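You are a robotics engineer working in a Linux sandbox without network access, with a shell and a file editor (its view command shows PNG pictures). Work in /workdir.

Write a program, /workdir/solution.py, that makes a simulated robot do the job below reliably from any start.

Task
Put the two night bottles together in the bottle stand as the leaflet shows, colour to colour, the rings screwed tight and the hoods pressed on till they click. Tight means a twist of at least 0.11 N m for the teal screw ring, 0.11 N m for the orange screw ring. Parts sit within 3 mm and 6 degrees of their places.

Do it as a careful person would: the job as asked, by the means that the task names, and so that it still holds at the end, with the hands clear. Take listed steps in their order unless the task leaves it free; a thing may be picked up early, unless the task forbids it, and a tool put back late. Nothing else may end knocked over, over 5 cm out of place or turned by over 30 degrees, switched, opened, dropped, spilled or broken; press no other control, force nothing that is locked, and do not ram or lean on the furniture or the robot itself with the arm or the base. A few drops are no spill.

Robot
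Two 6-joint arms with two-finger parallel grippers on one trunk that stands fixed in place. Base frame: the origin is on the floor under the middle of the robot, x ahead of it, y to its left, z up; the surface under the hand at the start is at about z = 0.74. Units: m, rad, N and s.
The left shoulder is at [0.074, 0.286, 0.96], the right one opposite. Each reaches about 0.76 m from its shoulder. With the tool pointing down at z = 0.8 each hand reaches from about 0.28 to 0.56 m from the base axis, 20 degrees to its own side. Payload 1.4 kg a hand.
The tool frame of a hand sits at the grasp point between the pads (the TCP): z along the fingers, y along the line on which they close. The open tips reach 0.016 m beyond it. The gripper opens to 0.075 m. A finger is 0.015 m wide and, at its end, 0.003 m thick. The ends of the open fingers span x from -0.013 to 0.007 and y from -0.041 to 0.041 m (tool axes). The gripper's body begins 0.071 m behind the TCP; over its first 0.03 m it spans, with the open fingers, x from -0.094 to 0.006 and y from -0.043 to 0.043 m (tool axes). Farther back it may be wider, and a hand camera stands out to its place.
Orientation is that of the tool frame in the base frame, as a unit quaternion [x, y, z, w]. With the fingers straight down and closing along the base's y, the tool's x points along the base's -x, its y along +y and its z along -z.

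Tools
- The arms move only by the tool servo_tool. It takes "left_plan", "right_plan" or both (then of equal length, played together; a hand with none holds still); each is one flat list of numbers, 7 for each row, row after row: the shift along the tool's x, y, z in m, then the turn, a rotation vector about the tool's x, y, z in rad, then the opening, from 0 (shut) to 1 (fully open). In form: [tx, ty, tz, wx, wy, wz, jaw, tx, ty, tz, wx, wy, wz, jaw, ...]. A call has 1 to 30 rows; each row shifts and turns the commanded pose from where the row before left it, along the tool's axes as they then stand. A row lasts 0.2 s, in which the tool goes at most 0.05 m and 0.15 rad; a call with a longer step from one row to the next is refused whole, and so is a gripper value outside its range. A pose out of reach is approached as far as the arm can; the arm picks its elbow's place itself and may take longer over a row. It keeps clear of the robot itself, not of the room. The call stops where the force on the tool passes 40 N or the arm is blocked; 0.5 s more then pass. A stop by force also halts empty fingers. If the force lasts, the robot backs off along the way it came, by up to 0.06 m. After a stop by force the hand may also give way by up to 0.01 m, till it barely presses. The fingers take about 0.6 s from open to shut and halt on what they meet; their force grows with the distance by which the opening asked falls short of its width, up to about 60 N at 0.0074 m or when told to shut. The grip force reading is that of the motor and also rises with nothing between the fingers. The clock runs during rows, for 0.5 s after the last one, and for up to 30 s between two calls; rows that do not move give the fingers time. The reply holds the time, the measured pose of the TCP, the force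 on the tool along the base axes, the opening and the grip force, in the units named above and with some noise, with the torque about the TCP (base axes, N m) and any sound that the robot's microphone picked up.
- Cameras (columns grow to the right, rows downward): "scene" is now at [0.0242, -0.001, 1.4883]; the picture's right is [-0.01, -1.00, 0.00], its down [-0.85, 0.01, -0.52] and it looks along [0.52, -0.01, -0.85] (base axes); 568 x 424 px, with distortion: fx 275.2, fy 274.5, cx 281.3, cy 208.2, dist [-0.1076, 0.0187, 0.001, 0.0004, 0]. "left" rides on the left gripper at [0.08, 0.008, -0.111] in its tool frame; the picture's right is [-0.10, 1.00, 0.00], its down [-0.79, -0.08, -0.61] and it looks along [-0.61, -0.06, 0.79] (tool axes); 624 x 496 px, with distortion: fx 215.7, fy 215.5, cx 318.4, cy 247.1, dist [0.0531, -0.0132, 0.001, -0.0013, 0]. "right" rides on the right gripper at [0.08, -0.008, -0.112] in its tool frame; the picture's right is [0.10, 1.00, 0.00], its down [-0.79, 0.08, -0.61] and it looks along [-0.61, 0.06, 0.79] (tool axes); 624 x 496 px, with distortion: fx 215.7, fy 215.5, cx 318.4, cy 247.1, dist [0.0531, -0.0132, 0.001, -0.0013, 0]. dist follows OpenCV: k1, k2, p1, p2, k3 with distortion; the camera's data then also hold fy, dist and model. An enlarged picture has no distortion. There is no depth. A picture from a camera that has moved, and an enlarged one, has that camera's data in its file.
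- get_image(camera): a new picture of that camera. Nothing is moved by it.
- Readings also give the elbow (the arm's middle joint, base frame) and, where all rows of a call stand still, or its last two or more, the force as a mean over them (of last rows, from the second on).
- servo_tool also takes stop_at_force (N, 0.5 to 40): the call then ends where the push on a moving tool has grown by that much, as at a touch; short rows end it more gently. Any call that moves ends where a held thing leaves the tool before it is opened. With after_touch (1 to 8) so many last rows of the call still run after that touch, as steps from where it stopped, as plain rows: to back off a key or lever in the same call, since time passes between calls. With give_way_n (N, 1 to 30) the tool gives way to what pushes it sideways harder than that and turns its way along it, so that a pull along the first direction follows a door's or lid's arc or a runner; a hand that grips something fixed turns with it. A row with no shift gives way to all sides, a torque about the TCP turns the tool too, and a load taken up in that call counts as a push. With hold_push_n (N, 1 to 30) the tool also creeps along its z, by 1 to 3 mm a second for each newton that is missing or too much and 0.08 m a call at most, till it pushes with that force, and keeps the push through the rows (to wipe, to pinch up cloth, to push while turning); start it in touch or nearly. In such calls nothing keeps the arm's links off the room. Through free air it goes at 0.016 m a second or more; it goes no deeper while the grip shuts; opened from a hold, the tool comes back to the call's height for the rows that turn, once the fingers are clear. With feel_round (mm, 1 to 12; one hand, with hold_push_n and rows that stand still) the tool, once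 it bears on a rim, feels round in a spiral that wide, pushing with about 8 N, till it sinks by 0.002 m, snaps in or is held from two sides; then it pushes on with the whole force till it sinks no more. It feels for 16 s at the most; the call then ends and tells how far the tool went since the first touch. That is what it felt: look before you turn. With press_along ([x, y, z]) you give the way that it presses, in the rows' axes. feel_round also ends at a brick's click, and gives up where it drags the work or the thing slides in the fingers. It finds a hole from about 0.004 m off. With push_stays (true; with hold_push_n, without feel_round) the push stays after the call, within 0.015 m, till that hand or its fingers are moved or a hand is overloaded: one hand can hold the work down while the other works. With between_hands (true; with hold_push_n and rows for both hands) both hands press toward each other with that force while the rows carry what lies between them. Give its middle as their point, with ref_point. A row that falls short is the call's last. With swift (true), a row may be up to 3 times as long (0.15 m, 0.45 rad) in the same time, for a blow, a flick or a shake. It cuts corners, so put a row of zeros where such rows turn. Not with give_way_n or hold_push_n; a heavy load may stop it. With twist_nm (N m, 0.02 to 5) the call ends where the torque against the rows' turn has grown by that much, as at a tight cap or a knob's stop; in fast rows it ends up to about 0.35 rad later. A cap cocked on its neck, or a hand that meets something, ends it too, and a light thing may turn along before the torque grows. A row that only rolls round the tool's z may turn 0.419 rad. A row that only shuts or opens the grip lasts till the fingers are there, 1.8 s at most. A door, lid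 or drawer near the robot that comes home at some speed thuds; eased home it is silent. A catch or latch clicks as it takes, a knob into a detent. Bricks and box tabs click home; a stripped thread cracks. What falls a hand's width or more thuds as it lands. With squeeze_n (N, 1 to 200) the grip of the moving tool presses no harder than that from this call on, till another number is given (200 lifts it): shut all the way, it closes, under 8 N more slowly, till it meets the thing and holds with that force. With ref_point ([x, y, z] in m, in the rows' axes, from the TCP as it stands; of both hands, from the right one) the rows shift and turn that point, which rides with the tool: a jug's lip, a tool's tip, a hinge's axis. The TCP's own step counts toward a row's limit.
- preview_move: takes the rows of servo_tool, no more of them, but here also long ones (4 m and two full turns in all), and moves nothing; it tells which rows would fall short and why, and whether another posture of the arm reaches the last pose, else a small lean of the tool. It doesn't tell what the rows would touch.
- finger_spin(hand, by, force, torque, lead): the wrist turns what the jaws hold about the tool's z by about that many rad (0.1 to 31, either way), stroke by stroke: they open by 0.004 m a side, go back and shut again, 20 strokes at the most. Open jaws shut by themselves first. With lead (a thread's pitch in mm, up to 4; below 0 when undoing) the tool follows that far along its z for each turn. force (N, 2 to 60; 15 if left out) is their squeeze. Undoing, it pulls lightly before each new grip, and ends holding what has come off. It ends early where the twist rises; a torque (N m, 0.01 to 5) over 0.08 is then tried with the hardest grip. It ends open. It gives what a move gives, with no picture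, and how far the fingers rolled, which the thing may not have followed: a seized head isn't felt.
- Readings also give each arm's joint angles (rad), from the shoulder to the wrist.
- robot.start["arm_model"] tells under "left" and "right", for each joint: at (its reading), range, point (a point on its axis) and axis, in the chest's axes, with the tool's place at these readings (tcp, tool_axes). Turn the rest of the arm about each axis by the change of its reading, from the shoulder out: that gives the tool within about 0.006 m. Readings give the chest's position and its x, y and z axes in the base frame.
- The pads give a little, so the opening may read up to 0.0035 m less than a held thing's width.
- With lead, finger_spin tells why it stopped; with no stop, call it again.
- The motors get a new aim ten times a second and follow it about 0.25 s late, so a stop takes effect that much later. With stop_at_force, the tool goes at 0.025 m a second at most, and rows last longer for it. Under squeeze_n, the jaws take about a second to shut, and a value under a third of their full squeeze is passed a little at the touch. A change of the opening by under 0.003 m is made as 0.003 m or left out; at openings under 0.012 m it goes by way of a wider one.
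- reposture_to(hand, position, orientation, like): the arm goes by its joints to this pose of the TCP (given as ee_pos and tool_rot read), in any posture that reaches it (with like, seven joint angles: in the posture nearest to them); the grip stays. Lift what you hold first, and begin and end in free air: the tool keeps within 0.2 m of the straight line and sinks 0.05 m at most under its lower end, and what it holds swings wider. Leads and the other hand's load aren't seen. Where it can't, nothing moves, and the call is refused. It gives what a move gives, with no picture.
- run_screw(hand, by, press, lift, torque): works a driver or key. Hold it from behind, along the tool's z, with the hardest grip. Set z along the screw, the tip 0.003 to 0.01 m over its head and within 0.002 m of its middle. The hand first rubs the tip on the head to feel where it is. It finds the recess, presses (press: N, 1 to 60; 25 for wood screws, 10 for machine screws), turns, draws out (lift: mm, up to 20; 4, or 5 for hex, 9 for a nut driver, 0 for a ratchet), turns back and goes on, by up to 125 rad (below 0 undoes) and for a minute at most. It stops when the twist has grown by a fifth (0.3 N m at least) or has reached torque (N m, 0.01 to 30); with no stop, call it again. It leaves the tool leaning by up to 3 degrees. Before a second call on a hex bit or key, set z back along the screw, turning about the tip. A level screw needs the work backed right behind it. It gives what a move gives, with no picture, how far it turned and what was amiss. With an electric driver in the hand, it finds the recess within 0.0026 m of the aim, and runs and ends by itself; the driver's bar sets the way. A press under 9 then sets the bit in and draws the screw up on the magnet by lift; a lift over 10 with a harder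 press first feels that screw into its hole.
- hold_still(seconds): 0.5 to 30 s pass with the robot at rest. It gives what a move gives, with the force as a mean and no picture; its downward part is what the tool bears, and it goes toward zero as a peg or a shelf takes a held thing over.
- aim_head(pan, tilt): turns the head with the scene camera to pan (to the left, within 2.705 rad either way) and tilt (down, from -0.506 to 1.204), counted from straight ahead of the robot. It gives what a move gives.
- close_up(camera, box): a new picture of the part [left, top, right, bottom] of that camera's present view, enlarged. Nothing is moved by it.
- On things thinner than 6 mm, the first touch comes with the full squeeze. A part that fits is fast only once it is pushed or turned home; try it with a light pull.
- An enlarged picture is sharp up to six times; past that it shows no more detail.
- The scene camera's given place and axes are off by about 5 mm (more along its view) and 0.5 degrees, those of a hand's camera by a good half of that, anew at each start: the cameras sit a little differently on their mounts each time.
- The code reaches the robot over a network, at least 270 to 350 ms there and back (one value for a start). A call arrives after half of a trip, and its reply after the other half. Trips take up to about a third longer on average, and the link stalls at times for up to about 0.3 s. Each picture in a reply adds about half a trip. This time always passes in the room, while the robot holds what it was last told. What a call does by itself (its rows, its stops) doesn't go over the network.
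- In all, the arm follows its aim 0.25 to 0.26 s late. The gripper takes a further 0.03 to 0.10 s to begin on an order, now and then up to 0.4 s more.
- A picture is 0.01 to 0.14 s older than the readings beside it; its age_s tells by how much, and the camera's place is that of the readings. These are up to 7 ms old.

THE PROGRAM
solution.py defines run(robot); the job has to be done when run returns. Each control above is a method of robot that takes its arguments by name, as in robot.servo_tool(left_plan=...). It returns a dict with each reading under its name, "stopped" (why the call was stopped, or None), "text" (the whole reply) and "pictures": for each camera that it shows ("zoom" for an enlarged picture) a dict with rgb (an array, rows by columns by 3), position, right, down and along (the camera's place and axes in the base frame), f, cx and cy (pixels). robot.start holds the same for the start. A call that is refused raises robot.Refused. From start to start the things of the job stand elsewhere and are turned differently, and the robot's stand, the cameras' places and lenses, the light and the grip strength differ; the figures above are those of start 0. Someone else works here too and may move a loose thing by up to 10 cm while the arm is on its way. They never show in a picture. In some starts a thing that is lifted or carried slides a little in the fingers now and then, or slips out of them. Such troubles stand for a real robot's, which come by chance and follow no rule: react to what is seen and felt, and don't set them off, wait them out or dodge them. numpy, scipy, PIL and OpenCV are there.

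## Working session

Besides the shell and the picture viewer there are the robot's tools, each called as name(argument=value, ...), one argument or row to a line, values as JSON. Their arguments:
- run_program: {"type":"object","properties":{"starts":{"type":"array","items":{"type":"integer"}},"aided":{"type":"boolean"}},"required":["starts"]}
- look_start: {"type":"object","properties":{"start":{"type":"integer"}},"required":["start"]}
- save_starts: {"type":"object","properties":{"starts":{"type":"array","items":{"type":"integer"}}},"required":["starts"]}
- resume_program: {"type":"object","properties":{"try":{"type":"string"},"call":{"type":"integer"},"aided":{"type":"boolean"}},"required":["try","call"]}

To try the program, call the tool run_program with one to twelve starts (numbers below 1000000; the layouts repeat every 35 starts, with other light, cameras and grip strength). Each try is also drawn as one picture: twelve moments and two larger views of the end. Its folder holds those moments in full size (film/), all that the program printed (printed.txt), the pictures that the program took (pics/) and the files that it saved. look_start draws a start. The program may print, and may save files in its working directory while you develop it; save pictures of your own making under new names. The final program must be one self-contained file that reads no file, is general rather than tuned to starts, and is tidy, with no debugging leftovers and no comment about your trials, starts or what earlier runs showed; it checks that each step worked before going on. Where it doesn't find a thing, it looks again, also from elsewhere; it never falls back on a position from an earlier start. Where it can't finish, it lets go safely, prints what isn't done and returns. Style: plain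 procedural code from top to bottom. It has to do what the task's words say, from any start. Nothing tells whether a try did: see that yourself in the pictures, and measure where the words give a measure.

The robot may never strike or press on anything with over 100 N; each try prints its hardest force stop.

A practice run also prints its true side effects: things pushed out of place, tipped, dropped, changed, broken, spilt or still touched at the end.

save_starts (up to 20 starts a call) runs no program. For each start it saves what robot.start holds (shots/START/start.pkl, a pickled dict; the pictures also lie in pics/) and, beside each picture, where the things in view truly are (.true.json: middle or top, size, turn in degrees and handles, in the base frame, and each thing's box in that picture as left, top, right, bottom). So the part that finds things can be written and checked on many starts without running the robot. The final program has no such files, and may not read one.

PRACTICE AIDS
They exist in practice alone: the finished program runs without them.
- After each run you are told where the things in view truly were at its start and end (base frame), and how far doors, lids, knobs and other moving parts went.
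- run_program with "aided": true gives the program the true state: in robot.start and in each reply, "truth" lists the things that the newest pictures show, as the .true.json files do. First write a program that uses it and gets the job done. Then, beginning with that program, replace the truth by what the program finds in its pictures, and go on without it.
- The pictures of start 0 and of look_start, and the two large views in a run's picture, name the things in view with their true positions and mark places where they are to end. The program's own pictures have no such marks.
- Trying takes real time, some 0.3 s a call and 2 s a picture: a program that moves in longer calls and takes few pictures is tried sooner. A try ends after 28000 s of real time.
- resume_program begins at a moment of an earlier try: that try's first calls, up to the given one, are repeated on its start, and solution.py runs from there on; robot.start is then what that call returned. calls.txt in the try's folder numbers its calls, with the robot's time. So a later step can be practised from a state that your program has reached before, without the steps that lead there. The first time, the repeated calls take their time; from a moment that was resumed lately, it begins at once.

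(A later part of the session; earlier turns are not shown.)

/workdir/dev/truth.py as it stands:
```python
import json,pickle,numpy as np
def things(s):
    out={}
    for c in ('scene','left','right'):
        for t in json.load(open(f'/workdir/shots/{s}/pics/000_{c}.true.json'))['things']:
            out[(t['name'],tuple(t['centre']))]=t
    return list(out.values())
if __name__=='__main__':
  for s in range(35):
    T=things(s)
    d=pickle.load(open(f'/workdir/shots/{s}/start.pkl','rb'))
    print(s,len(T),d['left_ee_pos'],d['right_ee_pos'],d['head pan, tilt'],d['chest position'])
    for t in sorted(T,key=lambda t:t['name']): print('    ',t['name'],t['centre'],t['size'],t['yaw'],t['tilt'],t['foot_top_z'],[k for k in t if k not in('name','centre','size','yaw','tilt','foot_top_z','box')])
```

View /workdir/v/a.png

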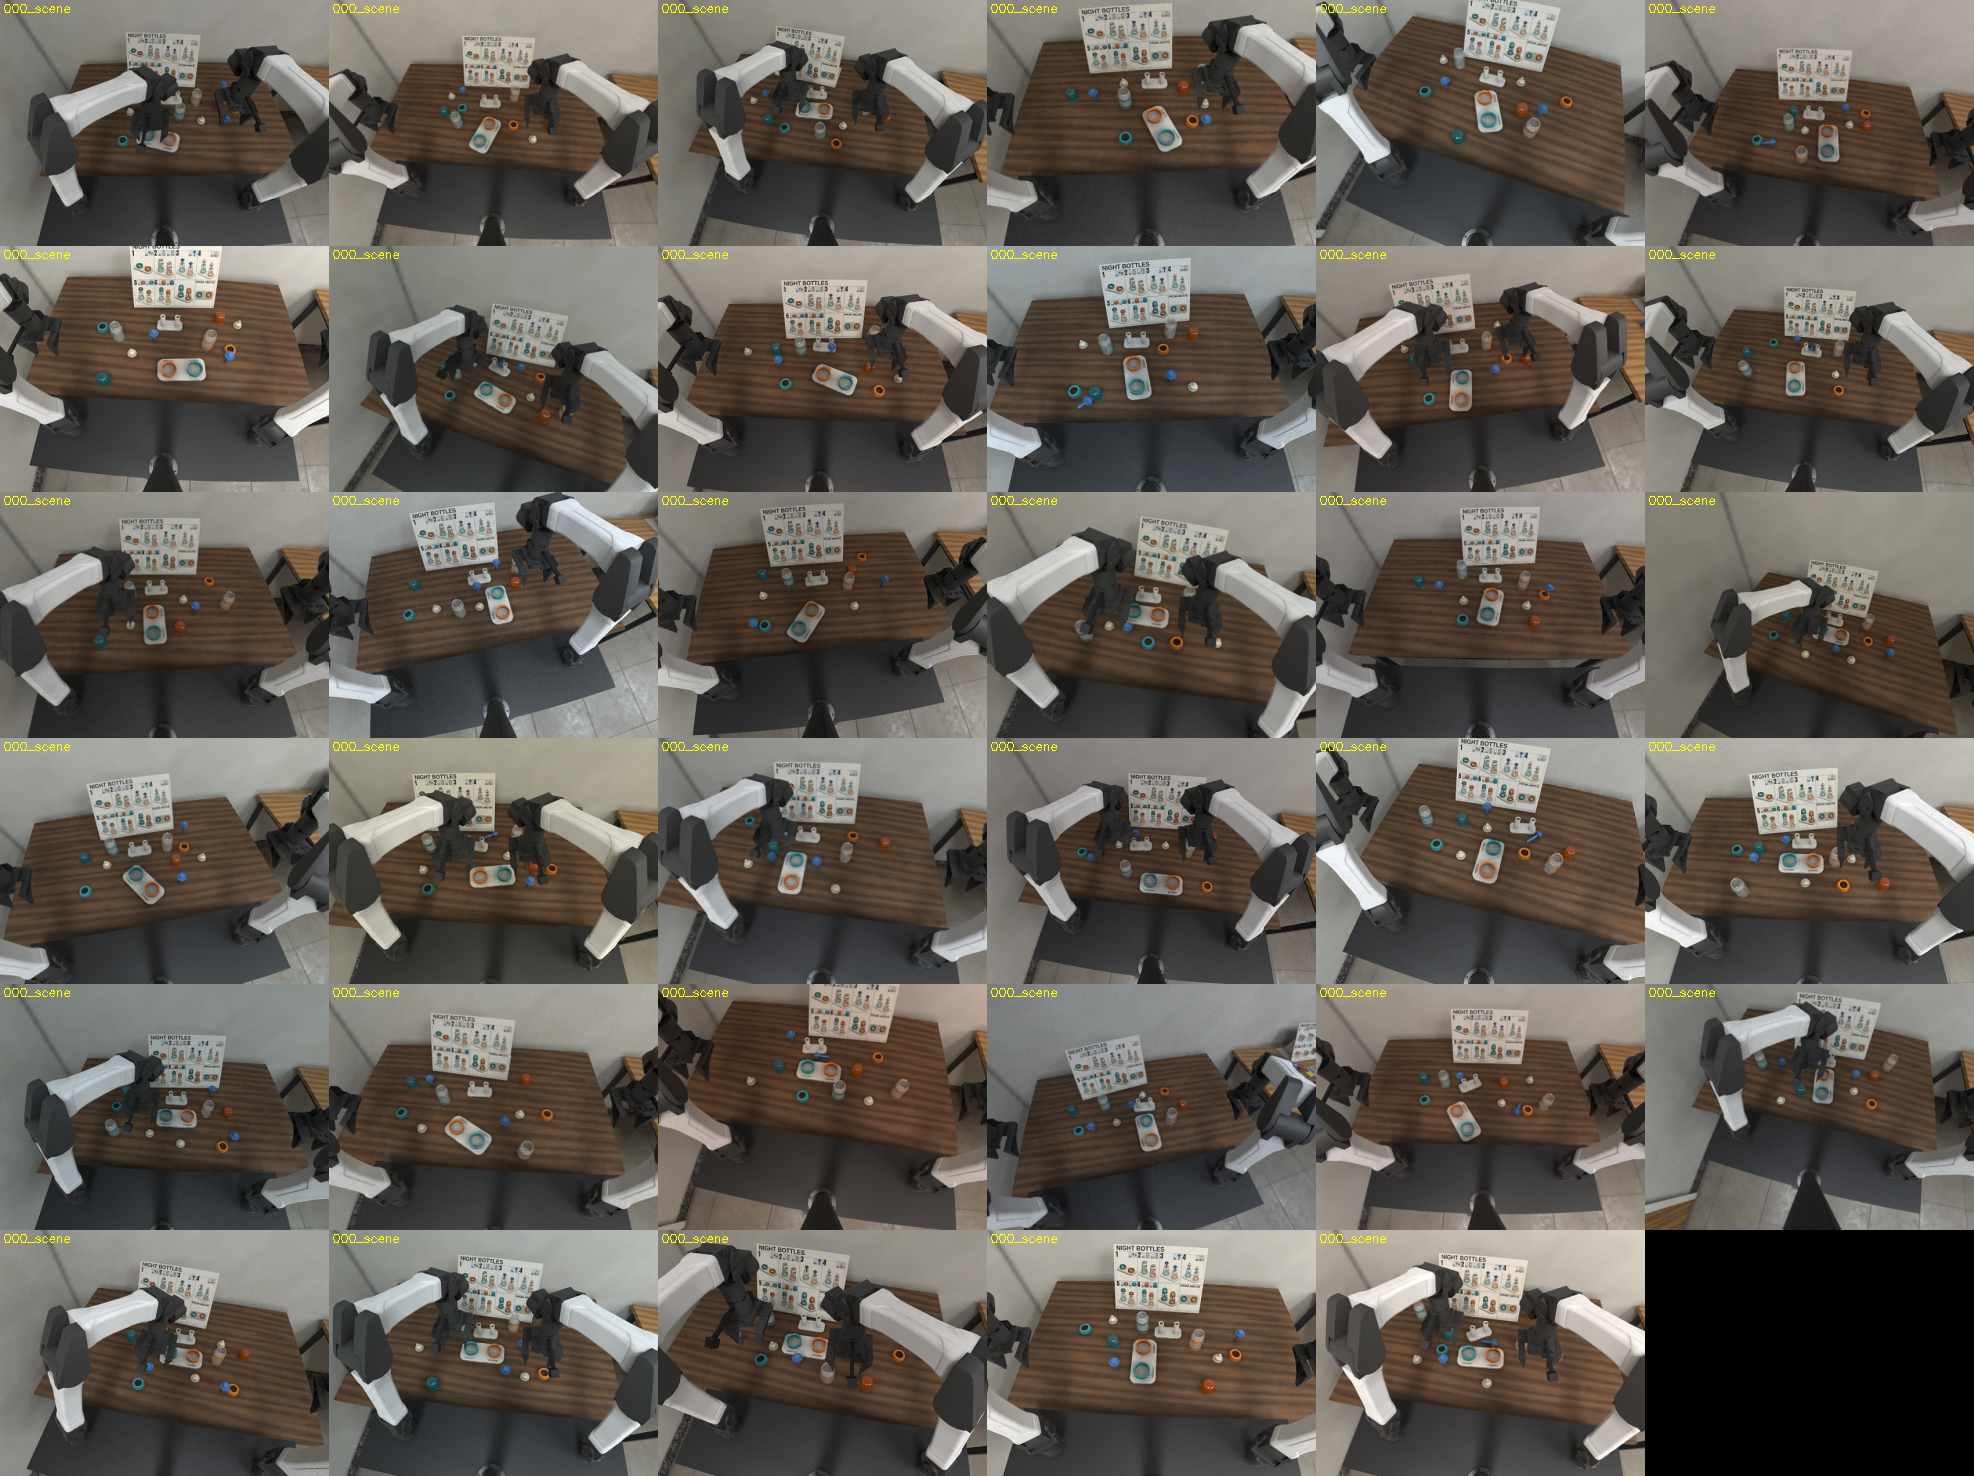

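```bash
cd /workdir; cat > dev/kin0.py <<'EOF'
import pickle,numpy as np,sys
sys.path.insert(0,'dev')
from scipy.spatial.transform import Rotation as Rot
np.set_printoptions(precision=4,suppress=True,linewidth=150)
def fkall(m,q):
    R=np.eye(3);t=np.zeros(3);out=[]
    for i in range(7):
        a=np.array(m['axis'][i],float);p=np.array(m['point'][i],float)
        out.append((R@p+t,R@a))
        if np.linalg.norm(a)<.5: continue
        r=Rot.from_rotvec(a/np.linalg.norm(a)*(q[i]-m['at'][i])).as_matrix()
        t=R@(p-r@p)+t; R=R@r
    return out,R@np.array(m['tcp'])+t,R@np.array(m['tool_axes']).T
if __name__=='__main__':
  for s in (0,1,2,7):
    d=pickle.load(open(f'shots/{s}/start.pkl','rb'))
    for h in ('left','right'):
        m=d['arm_model'][h]
        o,p,R=fkall(m,[0,0,0,np.pi/2,np.pi/2,np.pi/2,0])
        if s<2:
            for i,(a,b) in enumerate(o): print(i,a,b)
            print(R)
        print(s,h,p)
  from truth import things
  for n in ('wide bottle','vent tube','wide teat','screw ring','bottle hood'):
    L=[]
    for s in range(35):
        for t in things(s):
            if n in t['name']:
                c=t['centre'];L.append((round(float(np.hypot(c[0]-0.06,abs(c[1])-0.3)),3),s))
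    print(n,sorted(L)[::-1][:30])
  for s in range(35):
    t=[t for t in things(s) if t['name']=='bottle stand'][0]
    a=np.radians(t['yaw']);u=np.array([np.cos(a),np.sin(a)]);c=np.array(t['centre'][:2])
    print(s,[[round(float(np.hypot(*(c+k*u*0.055-[0.06,sg*0.3]))),3) for sg in (1,-1)] for k in (-1,1)])
EOF
python3 dev/kin0.py
```

```text
0 [ 0.06    0.3    -0.0409] [ 0.  0. -1.]
1 [ 0.08  0.3  -0.  ] [-0.0001  1.      0.    ]
2 [ 0.08  0.3  -0.  ] [0. 0. 0.]
3 [0.08  0.3   0.264] [-0.0001  1.      0.    ]
4 [0.325  0.3001 0.324 ] [-0.0001  1.      0.    ]
5 [0.3645 0.3    0.25  ] [ 1.      0.0001 -0.    ]
6 [0.3251 0.3    0.2147] [-0.  0.  1.]
[[-1.     -0.0001  0.    ]
 [-0.0002  1.     -0.    ]
 [-0.0001 -0.     -1.    ]]
0 left [0.2811 0.3001 0.0837]
0 [ 0.06   -0.3    -0.0409] [0. 0. 1.]
1 [ 0.08 -0.3   0.  ] [-0.  1.  0.]
2 [ 0.08 -0.3   0.  ] [0. 0. 0.]
3 [ 0.08  -0.3    0.264] [-0.  1. -0.]
4 [ 0.325 -0.3    0.324] [-0.  1. -0.]
5 [ 0.3645 -0.3     0.25  ] [-1. -0.  0.]
6 [ 0.325  -0.3     0.2147] [ 0.0001 -0.0001 -1.    ]
[[-1.      0.0001  0.0001]
 [ 0.      1.     -0.0001]
 [-0.     -0.0001 -1.    ]]
0 right [ 0.281  -0.3001  0.0837]
0 [ 0.06    0.3    -0.0409] [ 0.  0. -1.]
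1 [0.08 0.3  0.  ] [0.0001 1.     0.    ]
2 [0.08 0.3  0.  ] [0. 0. 0.]
3 [0.08  0.3   0.264] [0.0001 1.     0.    ]
4 [0.325  0.2999 0.324 ] [0.0001 1.     0.    ]
5 [0.3645 0.3    0.25  ] [ 1.     -0.0001 -0.    ]
6 [0.325  0.3    0.2147] [ 0. -0.  1.]
[[-1.      0.0002 -0.    ]
 [ 0.0001  1.      0.    ]
 [-0.     -0.0001 -1.    ]]
1 left [0.281  0.3    0.0837]
0 [ 0.06   -0.3    -0.0409] [0. 0. 1.]
1 [ 0.08   -0.2999  0.    ] [-0.0001  1.      0.    ]
2 [ 0.08   -0.2999  0.    ] [0. 0. 0.]
3 [ 0.08  -0.3    0.264] [-0.0001  1.     -0.    ]
4 [ 0.325 -0.3    0.324] [-0.0001  1.      0.    ]
5 [ 0.3645 -0.3     0.25  ] [-1.     -0.0001 -0.    ]
6 [ 0.325  -0.3     0.2147] [ 0.  0. -1.]
[[-1.     -0.0001  0.    ]
 [-0.      1.      0.    ]
 [-0.      0.     -1.    ]]
1 right [ 0.281  -0.3     0.0837]
2 left [0.281  0.3    0.0838]
2 right [ 0.281  -0.3     0.0838]
7 left [0.2811 0.3    0.0838]
7 right [ 0.2809 -0.3     0.0837]
wide bottle [(0.66, 16), (0.617, 31), (0.603, 4), (0.602, 17), (0.601, 19), (0.597, 15), (0.594, 1), (0.592, 34), (0.589, 9), (0.58, 30), (0.579, 33), (0.579, 8), (0.572, 3), (0.565, 16), (0.563, 29), (0.563, 11), (0.558, 18), (0.558, 0), (0.554, 12), (0.552, 14), (0.547, 27), (0.546, 17), (0.543, 10), (0.539, 20), (0.533, 31), (0.533, 13), (0.529, 18), (0.521, 8), (0.51, 32), (0.497, 3)]
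vent tube [(0.645, 19), (0.635, 0), (0.62, 22), (0.617, 11), (0.607, 26), (0.598, 18), (0.595, 7), (0.591, 11), (0.59, 7), (0.579, 5), (0.574, 10), (0.573, 13), (0.568, 26), (0.565, 1), (0.56, 24), (0.544, 22), (0.539, 25), (0.539, 8), (0.532, 27), (0.53, 21), (0.53, 12), (0.526, 34), (0.52, 23), (0.52, 16), (0.516, 28), (0.508, 13), (0.505, 16), (0.5, 2), (0.498, 15), (0.495, 2)]
wide teat [(0.66, 10), (0.658, 4), (0.621, 4), (0.603, 3), (0.586, 27), (0.58, 33), (0.572, 30), (0.554, 10), (0.553, 1), (0.552, 21), (0.547, 22), (0.538, 32), (0.538, 6), (0.529, 7), (0.521, 19), (0.516, 12), (0.511, 28), (0.51, 2), (0.509, 9), (0.507, 16), (0.497, 11), (0.496, 5), (0.495, 7), (0.495, 0), (0.485, 8), (0.473, 18), (0.463, 21), (0.462, 27), (0.455, 5), (0.454, 14)]
screw ring [(0.696, 12), (0.652, 14), (0.61, 20), (0.609, 12), (0.604, 7), (0.586, 20), (0.585, 26), (0.568, 5), (0.559, 11), (0.556, 4), (0.55, 27), (0.537, 13), (0.518, 33), (0.518, 9), (0.507, 0), (0.502, 16), (0.492, 18), (0.492, 17), (0.485, 6), (0.483, 31), (0.472, 22), (0.472, 1), (0.467, 23), (0.453, 24), (0.448, 29), (0.429, 34), (0.424, 1), (0.422, 32), (0.42, 10), (0.416, 15)]
bottle hood [(0.671, 34), (0.661, 15), (0.622, 0), (0.615, 25), (0.58, 14), (0.572, 16), (0.562, 25), (0.561, 6), (0.554, 24), (0.551, 21), (0.548, 15), (0.548, 9), (0.546, 21), (0.545, 14), (0.544, 13), (0.532, 3), (0.528, 5), (0.527, 11), (0.525, 22), (0.524, 27), (0.521, 30), (0.517, 32), (0.517, 26), (0.513, 0), (0.512, 20), (0.512, 17), (0.511, 4), (0.51, 18), (0.508, 30), (0.508, 28)]
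0 [[0.394, 0.499], [0.442, 0.402]]
1 [[0.335, 0.46], [0.442, 0.492]]
2 [[0.467, 0.636], [0.512, 0.562]]
3 [[0.474, 0.342], [0.507, 0.449]]
4 [[0.393, 0.519], [0.464, 0.621]]
5 [[0.456, 0.385], [0.527, 0.479]]
6 [[0.499, 0.335], [0.407, 0.401]]
7 [[0.382, 0.619], [0.401, 0.519]]
8 [[0.51, 0.36], [0.463, 0.454]]
9 [[0.376, 0.437], [0.452, 0.522]]
10 [[0.414, 0.471], [0.326, 0.414]]
11 [[0.342, 0.484], [0.426, 0.566]]
12 [[0.416, 0.434], [0.499, 0.519]]
13 [[0.572, 0.434], [0.503, 0.338]]
14 [[0.34, 0.426], [0.449, 0.434]]
15 [[0.476, 0.639], [0.519, 0.565]]
16 [[0.504, 0.458], [0.602, 0.539]]
17 [[0.5, 0.605], [0.556, 0.541]]
18 [[0.448, 0.495], [0.423, 0.387]]
19 [[0.491, 0.436], [0.409, 0.497]]
20 [[0.377, 0.603], [0.274, 0.545]]
21 [[0.359, 0.416], [0.446, 0.333]]
22 [[0.463, 0.544], [0.371, 0.471]]
23 [[0.44, 0.565], [0.498, 0.492]]
24 [[0.492, 0.498], [0.565, 0.44]]
25 [[0.328, 0.456], [0.327, 0.566]]
26 [[0.467, 0.636], [0.512, 0.562]]
27 [[0.529, 0.419], [0.463, 0.328]]
28 [[0.307, 0.422], [0.344, 0.52]]
29 [[0.411, 0.441], [0.489, 0.53]]
30 [[0.507, 0.568], [0.568, 0.507]]
31 [[0.42, 0.602], [0.469, 0.524]]
32 [[0.405, 0.641], [0.444, 0.558]]
33 [[0.392, 0.465], [0.483, 0.543]]
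34 [[0.411, 0.558], [0.475, 0.486]]
```

```bash
cd /workdir; cat > solution.py <<'EOF'
import numpy as np, os, sys, time, pickle
from scipy.spatial.transform import Rotation as Rot
def run(robot):
    print(os.getcwd(), os.listdir('.'), os.path.exists('/workdir/dev/truth.py'), sys.version)
    print([a for a in dir(robot) if not a.startswith('_')])
    def show(r,h='left'):
        print(r['time_s'], r[h+'_ee_pos'], r[h+'_tool_rot'], r[h+'_ft_force'], r[h+'_opening'], r['stopped'], list(r['pictures']), 'wall',round(time.time()-t0,1))
    t0=time.time()
    r=robot.reposture_to(hand='right',position=[0.25,-0.5,1.0],orientation=[0,1,0,0]); show(r)
    r=robot.reposture_to(hand='left',position=[0.35,0.25,0.95],orientation=[0,1,0,0]); show(r)
    for k in range(3):
        r=robot.servo_tool(left_plan=[0,0,0,0,0,0,1]); show(r)
    print(r['text']); print(r.keys())
    for k in range(6):
        r=robot.servo_tool(left_plan=[0,0,0.001,0,0,0,1]); show(r)
    for k in range(6):
        r=robot.servo_tool(left_plan=[0,0,-0.001,0,0,0,1]); show(r)
    for k in range(6):
        r=robot.servo_tool(left_plan=[0,0.001,0,0,0,0,1]); show(r)
    for k in range(6):
        r=robot.servo_tool(left_plan=[0.001,0,0,0,0,0,1]); show(r)
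    r=robot.servo_tool(left_plan=[0,0,0.02,0,0,0,1]*3); show(r)
    r=robot.hold_still(seconds=1); show(r)
    r=robot.hold_still(seconds=1); show(r)
    r=robot.servo_tool(left_plan=[0,0,-0.02,0,0,0,1]*3); show(r)
    r=robot.hold_still(seconds=1); show(r)
    r=robot.preview_move(left_plan=[-0.3,0,0,0,0,0,1]); print(r['text'])
    r=robot.servo_tool(left_plan=[0,0,0,0,0,0,0]); show(r)
    r=robot.close_up(camera='left',box=[250,180,390,300]); print(r['text'],r.keys())
    r=robot.aim_head(pan=0.3,tilt=1.0); show(r)
    pickle.dump({'a':1},open('test.pkl','wb'))
EOF
```

```text
(no output)
```

run_program(
  starts=[0],
  aided=true,
)

```text
start 0: the program ran to its end; ended at 43 s after 38 calls; force stops 0; side effects: none; picture: runs/005_start0/film.png
truly, at the start (base frame, m): bottle stand middle [0.371, 0.025, 0.758], turned -105.0 degrees; teal wide bottle middle [0.509, -0.089, 0.79], turned 102.0 degrees; vent tube middle [0.451, -0.321, 0.779], turned 59.0 degrees; wide teat middle [0.541, 0.184, 0.759], turned -144.0 degrees; orange wide bottle middle [0.607, -0.188, 0.79], turned -50.0 degrees; vent tube middle [0.692, -0.36, 0.779], turned -168.0 degrees; wide teat middle [0.48, -0.208, 0.759], turned -129.0 degrees; teal screw ring middle [0.363, 0.203, 0.748], turned 88.0 degrees; teal bottle hood middle [0.676, 0.214, 0.767], turned 79.0 degrees; orange screw ring middle [0.554, -0.413, 0.748], turned -81.0 degrees; orange bottle hood middle [0.572, -0.324, 0.767], turned 85.0 degrees; tube holder middle [0.62, -0.05, 0.777], turned -90.0 degrees
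truly, at the end (base frame, m): bottle stand middle [0.371, 0.025, 0.758], turned -105.0 degrees; teal wide bottle middle [0.509, -0.089, 0.79], turned 102.0 degrees; vent tube middle [0.451, -0.321, 0.779], turned 59.0 degrees; wide teat middle [0.541, 0.184, 0.759], turned -144.0 degrees; orange wide bottle middle [0.607, -0.188, 0.79], turned -50.0 degrees; vent tube middle [0.692, -0.36, 0.779], turned -168.0 degrees; wide teat middle [0.48, -0.208, 0.759], turned -129.0 degrees; teal screw ring middle [0.363, 0.203, 0.748], turned 88.0 degrees; teal bottle hood middle [0.676, 0.214, 0.767], turned 79.0 degrees; orange screw ring middle [0.554, -0.413, 0.748], turned -81.0 degrees; orange bottle hood middle [0.572, -0.324, 0.767], turned 85.0 degrees
.075 None [] wall 8.9
16.3 [0.3495, 0.2505, 0.9456] [-0.003, 1.0, 0.003, 0.001] [0.3, -0.5, -2.7] 0.075 None [] wall 9.5
17.4 [0.35, 0.2506, 0.946] [-0.003, 1.0, 0.003, 0.002] [-0.1, -0.1, -2.0] 0.075 None [] wall 10.2
18.5 [0.3504, 0.2505, 0.9472] [-0.003, 1.0, 0.002, 0.003] [0.8, 0.5, -1.5] 0.075 None [] wall 10.9
19.5 [0.3504, 0.251, 0.948] [-0.003, 1.0, 0.003, 0.002] [0.7, -0.3, -2.9] 0.075 None [] wall 11.4
20.6 [0.3511, 0.2524, 0.9485] [-0.003, 1.0, 0.002, 0.003] [-0.7, -0.8, -1.6] 0.075 None [] wall 12.0
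21.6 [0.351, 0.2527, 0.9487] [-0.003, 1.0, 0.002, 0.003] [-0.3, -0.3, -1.6] 0.075 None [] wall 12.6
22.7 [0.3514, 0.2539, 0.9486] [-0.003, 1.0, 0.002, 0.003] [0.6, -0.8, -2.5] 0.075 None [] wall 13.4
23.7 [0.3515, 0.2542, 0.9485] [-0.004, 1.0, 0.002, 0.003] [1.9, -1.2, 0.1] 0.075 None [] wall 14.1
24.7 [0.3515, 0.2555, 0.9485] [-0.004, 1.0, 0.002, 0.003] [3.0, -1.5, 0.2] 0.075 None [] wall 14.6
25.8 [0.3504, 0.256, 0.9495] [-0.004, 1.0, 0.002, 0.003] [4.9, -1.0, 0.3] 0.075 None [] wall 15.2
26.9 [0.3494, 0.2562, 0.9491] [-0.003, 1.0, 0.002, 0.003] [4.5, -1.0, 1.5] 0.075 None [] wall 15.9
27.9 [0.3483, 0.256, 0.9493] [-0.003, 1.0, 0.002, 0.003] [4.6, -1.3, 1.1] 0.075 None [] wall 16.7
28.9 [0.3469, 0.2559, 0.9495] [-0.003, 1.0, 0.002, 0.003] [4.6, -0.6, -0.2] 0.075 None [] wall 17.3
30.0 [0.3452, 0.2565, 0.949] [-0.003, 1.0, 0.003, 0.001] [4.7, -1.4, 1.2] 0.075 None [] wall 17.9
31.1 [0.3446, 0.2563, 0.9493] [-0.002, 1.0, 0.003, 0.001] [4.7, -1.4, 1.4] 0.075 None [] wall 18.6
32.5 [0.3404, 0.2573, 0.8928] [-0.003, 1.0, 0.004, -0.005] [-0.3, -0.9, 1.7] 0.075 None [] wall 19.5
34.3 [0.3432, 0.257, 0.8917] [-0.003, 1.0, 0.003, 0.0] [-0.4, -1.3, 2.4] 0.075 None [] wall 20.7
36.1 [0.3431, 0.2571, 0.8916] [-0.003, 1.0, 0.003, 0.0] [0.2, -0.8, 1.7] 0.075 None [] wall 21.8
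37.6 [0.3468, 0.2552, 0.9461] [-0.001, 1.0, 0.002, 0.007] [0.5, 0.1, -0.9] 0.075 None [] wall 22.7
39.4 [0.3435, 0.256, 0.947] [-0.001, 1.0, 0.003, 0.0] [1.6, 0.3, -1.5] 0.075 None [] wall 23.9
left hand would fall short: row 1 (row 1: joint 4 at its end (1 is at the shoulder); short by 0.168 m and 0.0 rad; no clear posture reaches the last pose from here)
41.1 [0.3434, 0.2555, 0.9473] [-0.001, 1.0, 0.003, 0.0] [0.6, 1.1, -2.1] 0.0 None [] wall 25.0
4.15 times; it has an f, cx and cy of its own dict_keys(['stopped', 'text', '4.15 times; it has an f, cx and cy of its own', 'truth', 'pictures'])
43.1 [0.3435, 0.2555, 0.9475] [-0.001, 1.0, 0.003, 0.001] [1.2, 0.2, -1.9] 0.0 None [] wall 26.6
```

```bash
cd /workdir; R=$(ls -d runs/* | tail -1); ls $R $R/pics | head -30; cat $R/printed.txt
```

```text
runs/005_start0:
calls.txt
film
film.png
pics
printed.txt
solution.py
test.pkl

runs/005_start0/pics:
000_left.json
000_left.png
000_right.json
000_right.png
000_scene.json
000_scene.png
044_zoom.json
044_zoom.png
/workdir/runs/005_start0 ['.link', 'solution.py', 'printed.txt', 'pics'] True 3.13.15 (main, Aug  5 2026, 12:25:43) [GCC 15.3.0]
['Refused', 'start']
1.5 [0.2712, 0.0403, 0.9596] [0.005, 1.0, -0.002, 0.004] [-0.8, 0.9, -0.3] 0.075 None [] wall 0.9
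2.9 [0.3483, 0.2488, 0.9493] [-0.016, 1.0, 0.004, -0.003] [4.2, -0.9, 0.8] 0.075 None [] wall 1.7
3.9 [0.3491, 0.251, 0.949] [-0.004, 1.0, 0.003, -0.003] [3.8, -0.5, -0.8] 0.075 None [] wall 2.3
5.0 [0.3491, 0.251, 0.949] [-0.004, 1.0, 0.003, -0.003] [3.9, -0.2, 0.5] 0.075 None [] wall 2.9
6.0 [0.349, 0.251, 0.949] [-0.004, 1.0, 0.003, -0.002] [4.6, -0.5, 0.4] 0.075 None [] wall 3.4
time_s: 6.0
left_ee_pos: [0.349, 0.251, 0.949]
left_tool_rot: [-0.004, 1.0, 0.003, -0.002]
left_ft_force: [4.6, -0.5, 0.4]
left_mean force: [3.62, -0.74, 0.46]
left_ft_torque: [0.04, 0.02, 0.04]
left_opening: 0.075
left_gripper_force: 0.1
left_joint angles: [0.148, 0.257, 0.0, 1.658, 1.232, 1.576, 0.155]
left_elbow: [0.1461, 0.2869, 1.215]
right_ee_pos: [0.2506, -0.5002, 1.0007]
right_tool_rot: [0.003, 1.0, -0.003, 0.0]
right_ft_force: [-1.9, 3.2, -1.6]
right_mean force: [-2.35, 2.23, -1.4]
right_ft_torque: [-0.04, -0.03, -0.05]
right_opening: 0.075
right_gripper_force: 0.0
right_joint angles: [-0.705, 0.138, 0.0, 1.595, 1.405, 1.574, -0.7]
right_elbow: [0.103, -0.337, 1.2209]
left joints allow a turn about the tool's z of: [2.269, -1.92]
chest position: [0.0, 0.0, 0.9599]
chest axes: [[1.0, 0.0, 0.0], [0.0, 1.0, 0.0], [0.0, 0.0, 1.0]]
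head pan, tilt: [-0.012, 1.021]
dict_keys(['stopped', 'text', 'time_s', 'left_ee_pos', 'left_tool_rot', 'left_ft_force', 'left_mean force', 'left_ft_torque', 'left_opening', 'left_gripper_force', 'left_joint angles', 'left_elbow', 'right_ee_pos', 'right_tool_rot', 'right_ft_force', 'right_mean force', 'right_ft_torque', 'right_opening', 'right_gripper_force', 'right_joint angles', 'right_elbow', "left joints allow a turn about the tool's z of", 'chest position', 'chest axes', 'head pan, tilt', 'truth', 'pictures'])
7.1 [0.3493, 0.2511, 0.9488] [-0.004, 1.0, 0.003, -0.002] [2.2, -0.6, -0.6] 0.075 None [] wall 4.2
8.1 [0.349, 0.251, 0.9479] [-0.004, 1.0, 0.003, -0.002] [3.9, 0.3, 0.5] 0.075 None [] wall 4.8
9.1 [0.3491, 0.2507, 0.9468] [-0.004, 1.0, 0.003, -0.002] [5.1, -1.0, 0.2] 0.075 None [] wall 5.3
10.1 [0.3489, 0.2509, 0.9454] [-0.004, 1.0, 0.003, -0.002] [3.6, -1.6, 1.2] 0.075 None [] wall 5.9
11.2 [0.3491, 0.2509, 0.9453] [-0.003, 1.0, 0.003, -0.001] [3.7, -0.5, 1.0] 0.075 None [] wall 6.5
12.2 [0.349, 0.251, 0.9443] [-0.003, 1.0, 0.003, -0.001] [2.7, -0.2, 1.2] 0.075 None [] wall 7.2
13.2 [0.349, 0.2509, 0.9445] [-0.003, 1.0, 0.003, -0.001] [0.6, -0.2, -0.8] 0.075 None [] wall 7.8
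14.3 [0.3495, 0.2507, 0.9453] [-0.003, 1.0, 0.003, 0.0] [-1.2, -0.2, -1.3] 0.075 None [] wall 8.4
15.3 [0.3495, 0.2506, 0.9453] [-0.003, 1.0, 0.003, 0.0] [-1.3, -0.9, -2.5] 0.075 None [] wall 8.9
16.3 [0.3495, 0.2505, 0.9456] [-0.003, 1.0, 0.003, 0.001] [0.3, -0.5, -2.7] 0.075 None [] wall 9.5
17.4 [0.35, 0.2506, 0.946] [-0.003, 1.0, 0.003, 0.002] [-0.1, -0.1, -2.0] 0.075 None [] wall 10.2
18.5 [0.3504, 0.2505, 0.9472] [-0.003, 1.0, 0.002, 0.003] [0.8, 0.5, -1.5] 0.075 None [] wall 10.9
19.5 [0.3504, 0.251, 0.948] [-0.003, 1.0, 0.003, 0.002] [0.7, -0.3, -2.9] 0.075 None [] wall 11.4
20.6 [0.3511, 0.2524, 0.9485] [-0.003, 1.0, 0.002, 0.003] [-0.7, -0.8, -1.6] 0.075 None [] wall 12.0
21.6 [0.351, 0.2527, 0.9487] [-0.003, 1.0, 0.002, 0.003] [-0.3, -0.3, -1.6] 0.075 None [] wall 12.6
22.7 [0.3514, 0.2539, 0.9486] [-0.003, 1.0, 0.002, 0.003] [0.6, -0.8, -2.5] 0.075 None [] wall 13.4
23.7 [0.3515, 0.2542, 0.9485] [-0.004, 1.0, 0.002, 0.003] [1.9, -1.2, 0.1] 0.075 None [] wall 14.1
24.7 [0.3515, 0.2555, 0.9485] [-0.004, 1.0, 0.002, 0.003] [3.0, -1.5, 0.2] 0.075 None [] wall 14.6
25.8 [0.3504, 0.256, 0.9495] [-0.004, 1.0, 0.002, 0.003] [4.9, -1.0, 0.3] 0.075 None [] wall 15.2
26.9 [0.3494, 0.2562, 0.9491] [-0.003, 1.0, 0.002, 0.003] [4.5, -1.0, 1.5] 0.075 None [] wall 15.9
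27.9 [0.3483, 0.256, 0.9493] [-0.003, 1.0, 0.002, 0.003] [4.6, -1.3, 1.1] 0.075 None [] wall 16.7
28.9 [0.3469, 0.2559, 0.9495] [-0.003, 1.0, 0.002, 0.003] [4.6, -0.6, -0.2] 0.075 None [] wall 17.3
30.0 [0.3452, 0.2565, 0.949] [-0.003, 1.0, 0.003, 0.001] [4.7, -1.4, 1.2] 0.075 None [] wall 17.9
31.1 [0.3446, 0.2563, 0.9493] [-0.002, 1.0, 0.003, 0.001] [4.7, -1.4, 1.4] 0.075 None [] wall 18.6
32.5 [0.3404, 0.2573, 0.8928] [-0.003, 1.0, 0.004, -0.005] [-0.3, -0.9, 1.7] 0.075 None [] wall 19.5
34.3 [0.3432, 0.257, 0.8917] [-0.003, 1.0, 0.003, 0.0] [-0.4, -1.3, 2.4] 0.075 None [] wall 20.7
36.1 [0.3431, 0.2571, 0.8916] [-0.003, 1.0, 0.003, 0.0] [0.2, -0.8, 1.7] 0.075 None [] wall 21.8
37.6 [0.3468, 0.2552, 0.9461] [-0.001, 1.0, 0.002, 0.007] [0.5, 0.1, -0.9] 0.075 None [] wall 22.7
39.4 [0.3435, 0.256, 0.947] [-0.001, 1.0, 0.003, 0.0] [1.6, 0.3, -1.5] 0.075 None [] wall 23.9
left hand would fall short: row 1 (row 1: joint 4 at its end (1 is at the shoulder); short by 0.168 m and 0.0 rad; no clear posture reaches the last pose from here)
41.1 [0.3434, 0.2555, 0.9473] [-0.001, 1.0, 0.003, 0.0] [0.6, 1.1, -2.1] 0.0 None [] wall 25.0
4.15 times; it has an f, cx and cy of its own dict_keys(['stopped', 'text', '4.15 times; it has an f, cx and cy of its own', 'truth', 'pictures'])
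43.1 [0.3435, 0.2555, 0.9475] [-0.001, 1.0, 0.003, 0.001] [1.2, 0.2, -1.9] 0.0 None [] wall 26.6
```

```bash
cd /workdir; cat > dev/base.py <<'EOF'
import numpy as np, cv2, pickle, time
from scipy.spatial.transform import Rotation as Rot
np.set_printoptions(precision=4,suppress=True,linewidth=170)
SIDE={'left':1,'right':-1}
UP=np.array([0,0,1.])
QLO=np.array([-2.58,-1.536,0.035,-1.536,0.035,-2.059]);QHI=np.array([3.02,2.059,3.054,1.536,3.107,2.059])
FORE=np.hypot(.245,.06);FOREA=np.arctan2(.06,.245)
def rv(v): return Rot.from_rotvec(v).as_matrix()
def lg(R): return Rot.from_matrix(R).as_rotvec()
def tool_R(az,tilt):
    """az: azimuth of -x tool (0 = default); tilt>0 points the fingers along az"""
    az,tilt=np.broadcast_arrays(np.asarray(az,float),np.asarray(tilt,float))
    c,s,ct,st=np.cos(az),np.sin(az),np.cos(tilt),np.sin(tilt)
    x=np.stack([-c*ct,-s*ct,-st],-1);y=np.stack([-s,c,0*c],-1);z=np.stack([c*st,s*st,-ct],-1)
    return np.stack([x,y,z],-1)
def ik(hand,p,R):
    sg=SIDE[hand]
    w=p-0.044*R[...,0]-0.1663*R[...,2]-np.array([.06,.3*sg,.96])
    th=np.arctan2(w[...,1],w[...,0])
    r=np.stack([np.cos(th),np.sin(th),0*th],-1);n=np.stack([-np.sin(th),np.cos(th),0*th],-1)
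    z=R[...,2];zr=(z*r).sum(-1);zn=(z*n).sum(-1);zk=z[...,2]
    psi=np.arctan2(zr,zk)%(2*np.pi)
    u=np.hypot(w[...,0],w[...,1])-.02-.074*np.sin(psi);v=w[...,2]-.074*np.cos(psi)
    d=np.hypot(u,v)
    c=(d*d-.264**2-FORE**2)/(2*.264*FORE)
    e=np.arccos(np.clip(c,-1,1))
    q2=np.arctan2(u,v)-np.arctan2(FORE*np.sin(e),.264+FORE*np.cos(e))
    q4=e+FOREA;q5=psi-q2-q4
    q6=np.pi/2+sg*np.arcsin(np.clip(zn,-1,1))
    a=np.cos(psi)[...,None]*r-np.sin(psi)[...,None]*UP
    q7=-sg*np.arctan2((R[...,0]*np.cross(z,a)).sum(-1),(R[...,0]*a).sum(-1))
    return np.stack([-sg*th,q2,q4,q5,q6,q7],-1),(.264+FORE)-d
def fk_all(hand,q):
    sg=SIDE[hand];th=-sg*q[0]
    r=np.array([np.cos(th),np.sin(th),0]);n=np.array([-np.sin(th),np.cos(th),0])
    D=lambda a:np.sin(a)*r+np.cos(a)*UP
    b=np.array([.06,.3*sg,.96]);s=b+.02*r;e=s+.264*D(q[1]);w5=e+FORE*D(q[1]+q[2]-FOREA)
    psi=q[1]+q[2]+q[3];w=w5+.074*D(psi);a=D(psi+np.pi/2)
    b6=sg*(q[4]-np.pi/2);z=np.cos(b6)*D(psi)+np.sin(b6)*n
    x=np.cos(q[5])*a-sg*np.sin(q[5])*np.cross(z,a)
    R=np.stack([x,np.cross(z,x),z],-1)
    return w+.044*x+.1663*z,R,np.array([b,s,e,w5,w,w]),np.array([-sg*UP,n,n,n,-sg*a,-sg*z])
def fk(hand,q): return fk_all(hand,q)[:2]
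def joints(r,h): return np.delete(np.array(r[h+'_joint angles']),2)
def pose(r,h): return np.array(r[h+'_ee_pos']),Rot.from_quat(r[h+'_tool_rot']).as_matrix()
def cam_of(pic):
    R=np.stack([pic['right'],pic['down'],pic['along']],-1).astype(float)
    u,_,vt=np.linalg.svd(R)
    return dict(p=np.array(pic['position'],float),R=u@vt,f=np.array([pic['f'],pic.get('fy',pic['f'])]),c=np.array([pic['cx'],pic['cy']]),dist=np.array(pic.get('dist',np.zeros(5)),float),rgb=pic.get('rgb'))
def project(cam,X):
    Y=(np.asarray(X)-cam['p'])@cam['R']
    z=np.maximum(Y[...,2],1e-3);x=Y[...,0]/z;y=Y[...,1]/z
    k1,k2,p1,p2,k3=cam['dist'];r2=np.minimum(x*x+y*y,4.);k=1+r2*(k1+r2*(k2+r2*k3))
    return np.stack([x*k+2*p1*x*y+p2*(r2+2*x*x),y*k+p1*(r2+2*y*y)+2*p2*x*y],-1)*cam['f']+cam['c']
def rays(cam,uv):
    d=(np.asarray(uv,float)-cam['c'])/cam['f'];x,y=d[...,0],d[...,1]
    k1,k2,p1,p2,k3=cam['dist']
    for _ in range(8):
        r2=x*x+y*y;k=1+r2*(k1+r2*(k2+r2*k3))
        x,y=(d[...,0]-2*p1*x*y-p2*(r2+2*x*x))/k,(d[...,1]-p1*(r2+2*y*y)-2*p2*x*y)/k
    v=np.stack([x,y,np.ones_like(x)],-1)@cam['R'].T
    return v/np.linalg.norm(v,axis=-1,keepdims=True)
def on_plane(cam,uv,z):
    v=rays(cam,uv);return cam['p']+v*((z-cam['p'][2])/v[...,2])[...,None]
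class Rec:
    """records every call and reply"""
    def __init__(s,robot): s.r=robot;s.start=robot.start;s.Refused=robot.Refused;s.log=[('start',{},robot.start)];s.last=robot.start;s.t0=time.time()
    def __getattr__(s,n):
        def f(**k):
            r=getattr(s.r,n)(**k);r['wall']=time.time()-s.t0;s.log.append((n,k,r))
            if 'left_ee_pos' in r: s.last=r
            return r
        return f
    def save(s): pickle.dump(s.log,open('log.pkl','wb'))
def zoom(robot,name,cam,X,half):
    uv=project(cam,X);H,W=cam['rgb'].shape[:2]
    hw=half;hh=half*H/W
    u=np.clip(uv[0],hw,W-hw);v=np.clip(uv[1],hh,H-hh)
    return robot.close_up(camera=name,box=[int(u-hw),int(v-hh),int(u+hw),int(v+hh)])['pictures']['zoom']
if __name__=='__main__':
    for s in range(4):
        d=pickle.load(open(f'/workdir/shots/{s}/start.pkl','rb'))
        for h in SIDE:
            print(joints(d,h),ik(h,*pose(d,h))[0],fk(h,joints(d,h))[0]-pose(d,h)[0])
    import sys;sys.path.insert(0,'dev');from kin0 import fkall
    for h in SIDE:
        q=np.array([.3,.5,1.2,.8,1.1,.9]);o,p,R=fkall(d['arm_model'][h],np.insert(q,2,0))
        print(p+[0,0,.96],fk(h,q)[0],lg(R.T@fk(h,q)[1]),ik(h,p+[0,0,.96],R)[0]); print(np.array([b for a,b in o]),fk_all(h,q)[3])
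        c=cam_of(d['pictures'][h]);p,R=pose(d,h);print((c['p']-p)@R,R.T@c['R'])
EOF
python3 dev/base.py
```

```text
[0.796 0.349 1.494 1.292 1.574 0.785] [0.7949 0.3503 1.4917 1.2926 1.5722 0.7849] [-0.0004  0.0003 -0.0002]
[0.19  0.112 1.606 1.419 1.564 0.182] [0.1902 0.1117 1.6059 1.4186 1.5637 0.1802] [-0.0001 -0.0001 -0.0001]
[-0.602  0.082  1.827  1.236  1.58  -0.595] [-0.6012  0.0812  1.8294  1.2342  1.5803 -0.5932] [0.0001 0.0003 0.0004]
[0.492 0.187 1.616 1.332 1.564 0.482] [0.4922 0.1876 1.6165 1.3319 1.5647 0.4842] [ 0.0001 -0.      0.0003]
[0.367 0.358 1.484 1.293 1.576 0.36 ] [0.3676 0.3583 1.482  1.2953 1.5774 0.3595] [ 0.     -0.0001 -0.0004]
[0.539 0.274 1.477 1.384 1.574 0.532] [0.54   0.273  1.4767 1.3839 1.5732 0.5319] [ 0.0002 -0.0004 -0.0003]
[-0.506  0.079  1.74   1.323  1.578 -0.497] [-0.5058  0.0796  1.7387  1.3239  1.578  -0.4978] [-0.0001 -0.0001 -0.0002]
[0.269 0.215 1.569 1.354 1.566 0.258] [0.2685 0.2136 1.5693 1.3532 1.566  0.2585] [-0.0001  0.0001 -0.0003]
[0.5054 0.0511 1.0377] [0.5053 0.0511 1.0378] [ 0.0001  0.0001 -0.    ] [0.3001 0.5002 1.1998 0.7999 1.1002 0.9001]
[[ 0.      0.     -1.    ]
 [ 0.2955  0.9554  0.    ]
 [ 0.      0.      0.    ]
 [ 0.2955  0.9554 -0.    ]
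 [ 0.2955  0.9554  0.    ]
 [ 0.7654 -0.2367  0.5985]
 [-0.3756  0.5909  0.714 ]] [[-0.     -0.     -1.    ]
 [ 0.2955  0.9553  0.    ]
 [ 0.2955  0.9553  0.    ]
 [ 0.2955  0.9553  0.    ]
 [ 0.7654 -0.2368  0.5985]
 [-0.3755  0.591   0.714 ]]
[ 0.0799  0.009  -0.1118] [[-0.0975 -0.7856 -0.611 ]
 [ 0.9952 -0.0767 -0.0601]
 [ 0.0004 -0.6139  0.7894]]
[ 0.5053 -0.0511  1.0378] [ 0.5053 -0.0511  1.0378] [-0.     -0.     -0.0001] [0.3    0.5001 1.1997 0.8002 1.1    0.9001]
[[ 0.      0.      1.    ]
 [-0.2955  0.9553  0.    ]
 [ 0.      0.      0.    ]
 [-0.2955  0.9553  0.    ]
 [-0.2955  0.9553 -0.    ]
 [-0.7654 -0.2368 -0.5984]
 [ 0.3755  0.5909 -0.714 ]] [[ 0.      0.      1.    ]
 [-0.2955  0.9553  0.    ]
 [-0.2955  0.9553  0.    ]
 [-0.2955  0.9553  0.    ]
 [-0.7654 -0.2368 -0.5985]
 [ 0.3755  0.591  -0.714 ]]
[ 0.0797 -0.0075 -0.111 ] [[ 0.0976 -0.786  -0.6105]
 [ 0.9952  0.0778  0.0589]
 [ 0.0011 -0.6133  0.7898]]
```

```bash
cd /workdir; cat > dev/exp2.py <<'EOF'
from base import *
class Arm:
    def __init__(s,robot,h):
        s.robot=robot;s.h=h;s.p,s.R=pose(robot.start,h);s.jaw=1
    def repost(s,p,R):
        r=s.robot.reposture_to(hand=s.h,position=list(map(float,p)),orientation=list(map(float,Rot.from_matrix(R).as_quat())));s.p,s.R=np.array(p,float),R;return r
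    def go(s,p,R=None,jaw=None,step=.04,turn=.13,still=2,**k):
        R=s.R if R is None else R;s.jaw=s.jaw if jaw is None else jaw;p=np.array(p,float)
        w=lg(s.R.T@R);n=int(max(1,np.ceil(np.linalg.norm(p-s.p)/step),np.ceil(np.linalg.norm(w)/turn)))
        rows=[];d=(p-s.p)/n
        for i in range(n): rows.append([*(d@(s.R@rv(w*i/n))),*(w/n),s.jaw])
        rows+=[[0]*6+[s.jaw]]*still
        for i in range(0,len(rows),30):
            r=s.robot.servo_tool(**{s.h+'_plan':[float(v) for row in rows[i:i+30] for v in row]},**k)
            if r['stopped']: print('STOP',r['stopped']);break
        s.p,s.R=p,R
        return r
def ok(h,p,R):
    q,m=ik(h,p,R);return m>0.004 and np.all(q>QLO+.05) and np.all(q<QHI-.03)
def run(robot0):
    robot=Rec(robot0)
    T=robot.start['truth']
    A={h:Arm(robot,h) for h in SIDE}
    park=lambda h:A[h].repost([.25,.5*SIDE[h],1.],tool_R(0,0))
    for h in SIDE: park(h)
    sc=cam_of(robot.get_image(camera='scene')['pictures']['scene'])
    for t in T: zoom(robot,'scene',sc,t['centre'],48)
    rng=np.random.default_rng(1)
    for h in SIDE:
        for t in T:
            c=np.array(t['centre'])
            if (c[1]>0)!=(h=='left') and 'stand' not in t['name']: continue
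            az=np.arctan2(c[1]-.3*SIDE[h],c[0]-.06)
            R=tool_R(az,.6)
            p=c+np.array([-.03*np.cos(az),-.03*np.sin(az),0]);p[2]=.92
            if not ok(h,p,R): print('skip',t['name']);continue
            A[h].go(p,R)
            hc=cam_of(robot.get_image(camera=h)['pictures'][h])
            zoom(robot,h,hc,c,75)
        n=0
        while n<16:
            p=np.array([rng.uniform(.3,.6),SIDE[h]*rng.uniform(-.05,.3),rng.uniform(.89,.95)])
            az=np.arctan2(p[1]-.3*SIDE[h],p[0]-.06)+rng.uniform(-1.3,1.3)
            R=tool_R(az,rng.choice([0,0,.2,.4,.5]))
            if not ok(h,p,R): continue
            n+=1
            A[h].go(p,R)
            robot.get_image(camera=h)
        park(h)
    robot.save()
EOF
cat > solution.py <<'EOF'
import sys; sys.path.insert(0,'/workdir/dev')
from exp2 import run
EOF
```

```text
(no output)
```

run_program(
  starts=[0,33],
  aided=true,
)

```text
start 0: the program ran to its end; ended at 165 s after 117 calls; force stops 0; side effects: none; picture: runs/006_start0/film.png
truly, at the start (base frame, m): bottle stand middle [0.371, 0.025, 0.758], turned -105.0 degrees; teal wide bottle middle [0.509, -0.089, 0.79], turned 102.0 degrees; vent tube middle [0.451, -0.321, 0.779], turned 59.0 degrees; wide teat middle [0.541, 0.184, 0.759], turned -144.0 degrees; orange wide bottle middle [0.607, -0.188, 0.79], turned -50.0 degrees; vent tube middle [0.692, -0.36, 0.779], turned -168.0 degrees; wide teat middle [0.48, -0.208, 0.759], turned -129.0 degrees; teal screw ring middle [0.363, 0.203, 0.748], turned 88.0 degrees; teal bottle hood middle [0.676, 0.214, 0.767], turned 79.0 degrees; orange screw ring middle [0.554, -0.413, 0.748], turned -81.0 degrees; orange bottle hood middle [0.572, -0.324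, 0.767], turned 85.0 degrees; tube holder middle [0.62, -0.05, 0.777], turned -90.0 degrees
truly, at the end (base frame, m): bottle stand middle [0.371, 0.025, 0.758], turned -105.0 degrees; teal wide bottle middle [0.509, -0.089, 0.79], turned 102.0 degrees; vent tube middle [0.451, -0.321, 0.779], turned 59.0 degrees; wide teat middle [0.541, 0.184, 0.759], turned -144.0 degrees; orange wide bottle middle [0.607, -0.188, 0.79], turned -50.0 degrees; vent tube middle [0.692, -0.36, 0.779], turned -168.0 degrees; wide teat middle [0.48, -0.208, 0.759], turned -129.0 degrees; teal screw ring middle [0.363, 0.203, 0.748], turned 88.0 degrees; teal bottle hood middle [0.676, 0.214, 0.767], turned 79.0 degrees; orange screw ring middle [0.554, -0.413, 0.748], turned -81.0 degrees; orange bottle hood middle [0.572, -0.324, 0.767], turned 85.0 degrees
skip vent tube

start 33: the program ran to its end; ended at 159 s after 116 calls; force stops 0; side effects: none; picture: runs/006_start33/film.png
truly, at the start (base frame, m): bottle stand middle [0.419, 0.052, 0.758], turned 0.0 degrees; teal wide bottle middle [0.59, 0.068, 0.79], turned 18.0 degrees; vent tube middle [0.375, 0.164, 0.779], turned 128.0 degrees; wide teat middle [0.634, 0.216, 0.759], turned 82.0 degrees; orange wide bottle middle [0.505, -0.17, 0.79], turned 124.0 degrees; vent tube middle [0.538, -0.36, 0.779], turned 94.0 degrees; wide teat middle [0.445, -0.267, 0.759], turned 106.0 degrees; teal screw ring middle [0.576, 0.342, 0.748], turned 172.0 degrees; teal bottle hood middle [0.5, 0.192, 0.767], turned -102.0 degrees; orange screw ring middle [0.463, -0.345, 0.748], turned 158.0 degrees; orange bottle hood middle [0.307, -0.204, 0.767], turned 37.0 degrees
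truly, at the end (base frame, m): bottle stand middle [0.419, 0.052, 0.758], turned 0.0 degrees; teal wide bottle middle [0.59, 0.068, 0.79], turned 18.0 degrees; vent tube middle [0.375, 0.164, 0.779], turned 128.0 degrees; wide teat middle [0.634, 0.216, 0.759], turned 82.0 degrees; orange wide bottle middle [0.505, -0.17, 0.79], turned 124.0 degrees; vent tube middle [0.538, -0.36, 0.779], turned 94.0 degrees; wide teat middle [0.445, -0.267, 0.759], turned 106.0 degrees; teal screw ring middle [0.576, 0.342, 0.748], turned 172.0 degrees; teal bottle hood middle [0.5, 0.192, 0.767], turned -102.0 degrees; orange screw ring middle [0.463, -0.345, 0.748], turned 158.0 degrees; orange bottle hood middle [0.307, -0.204, 0.767], turned 37.0 degrees
```

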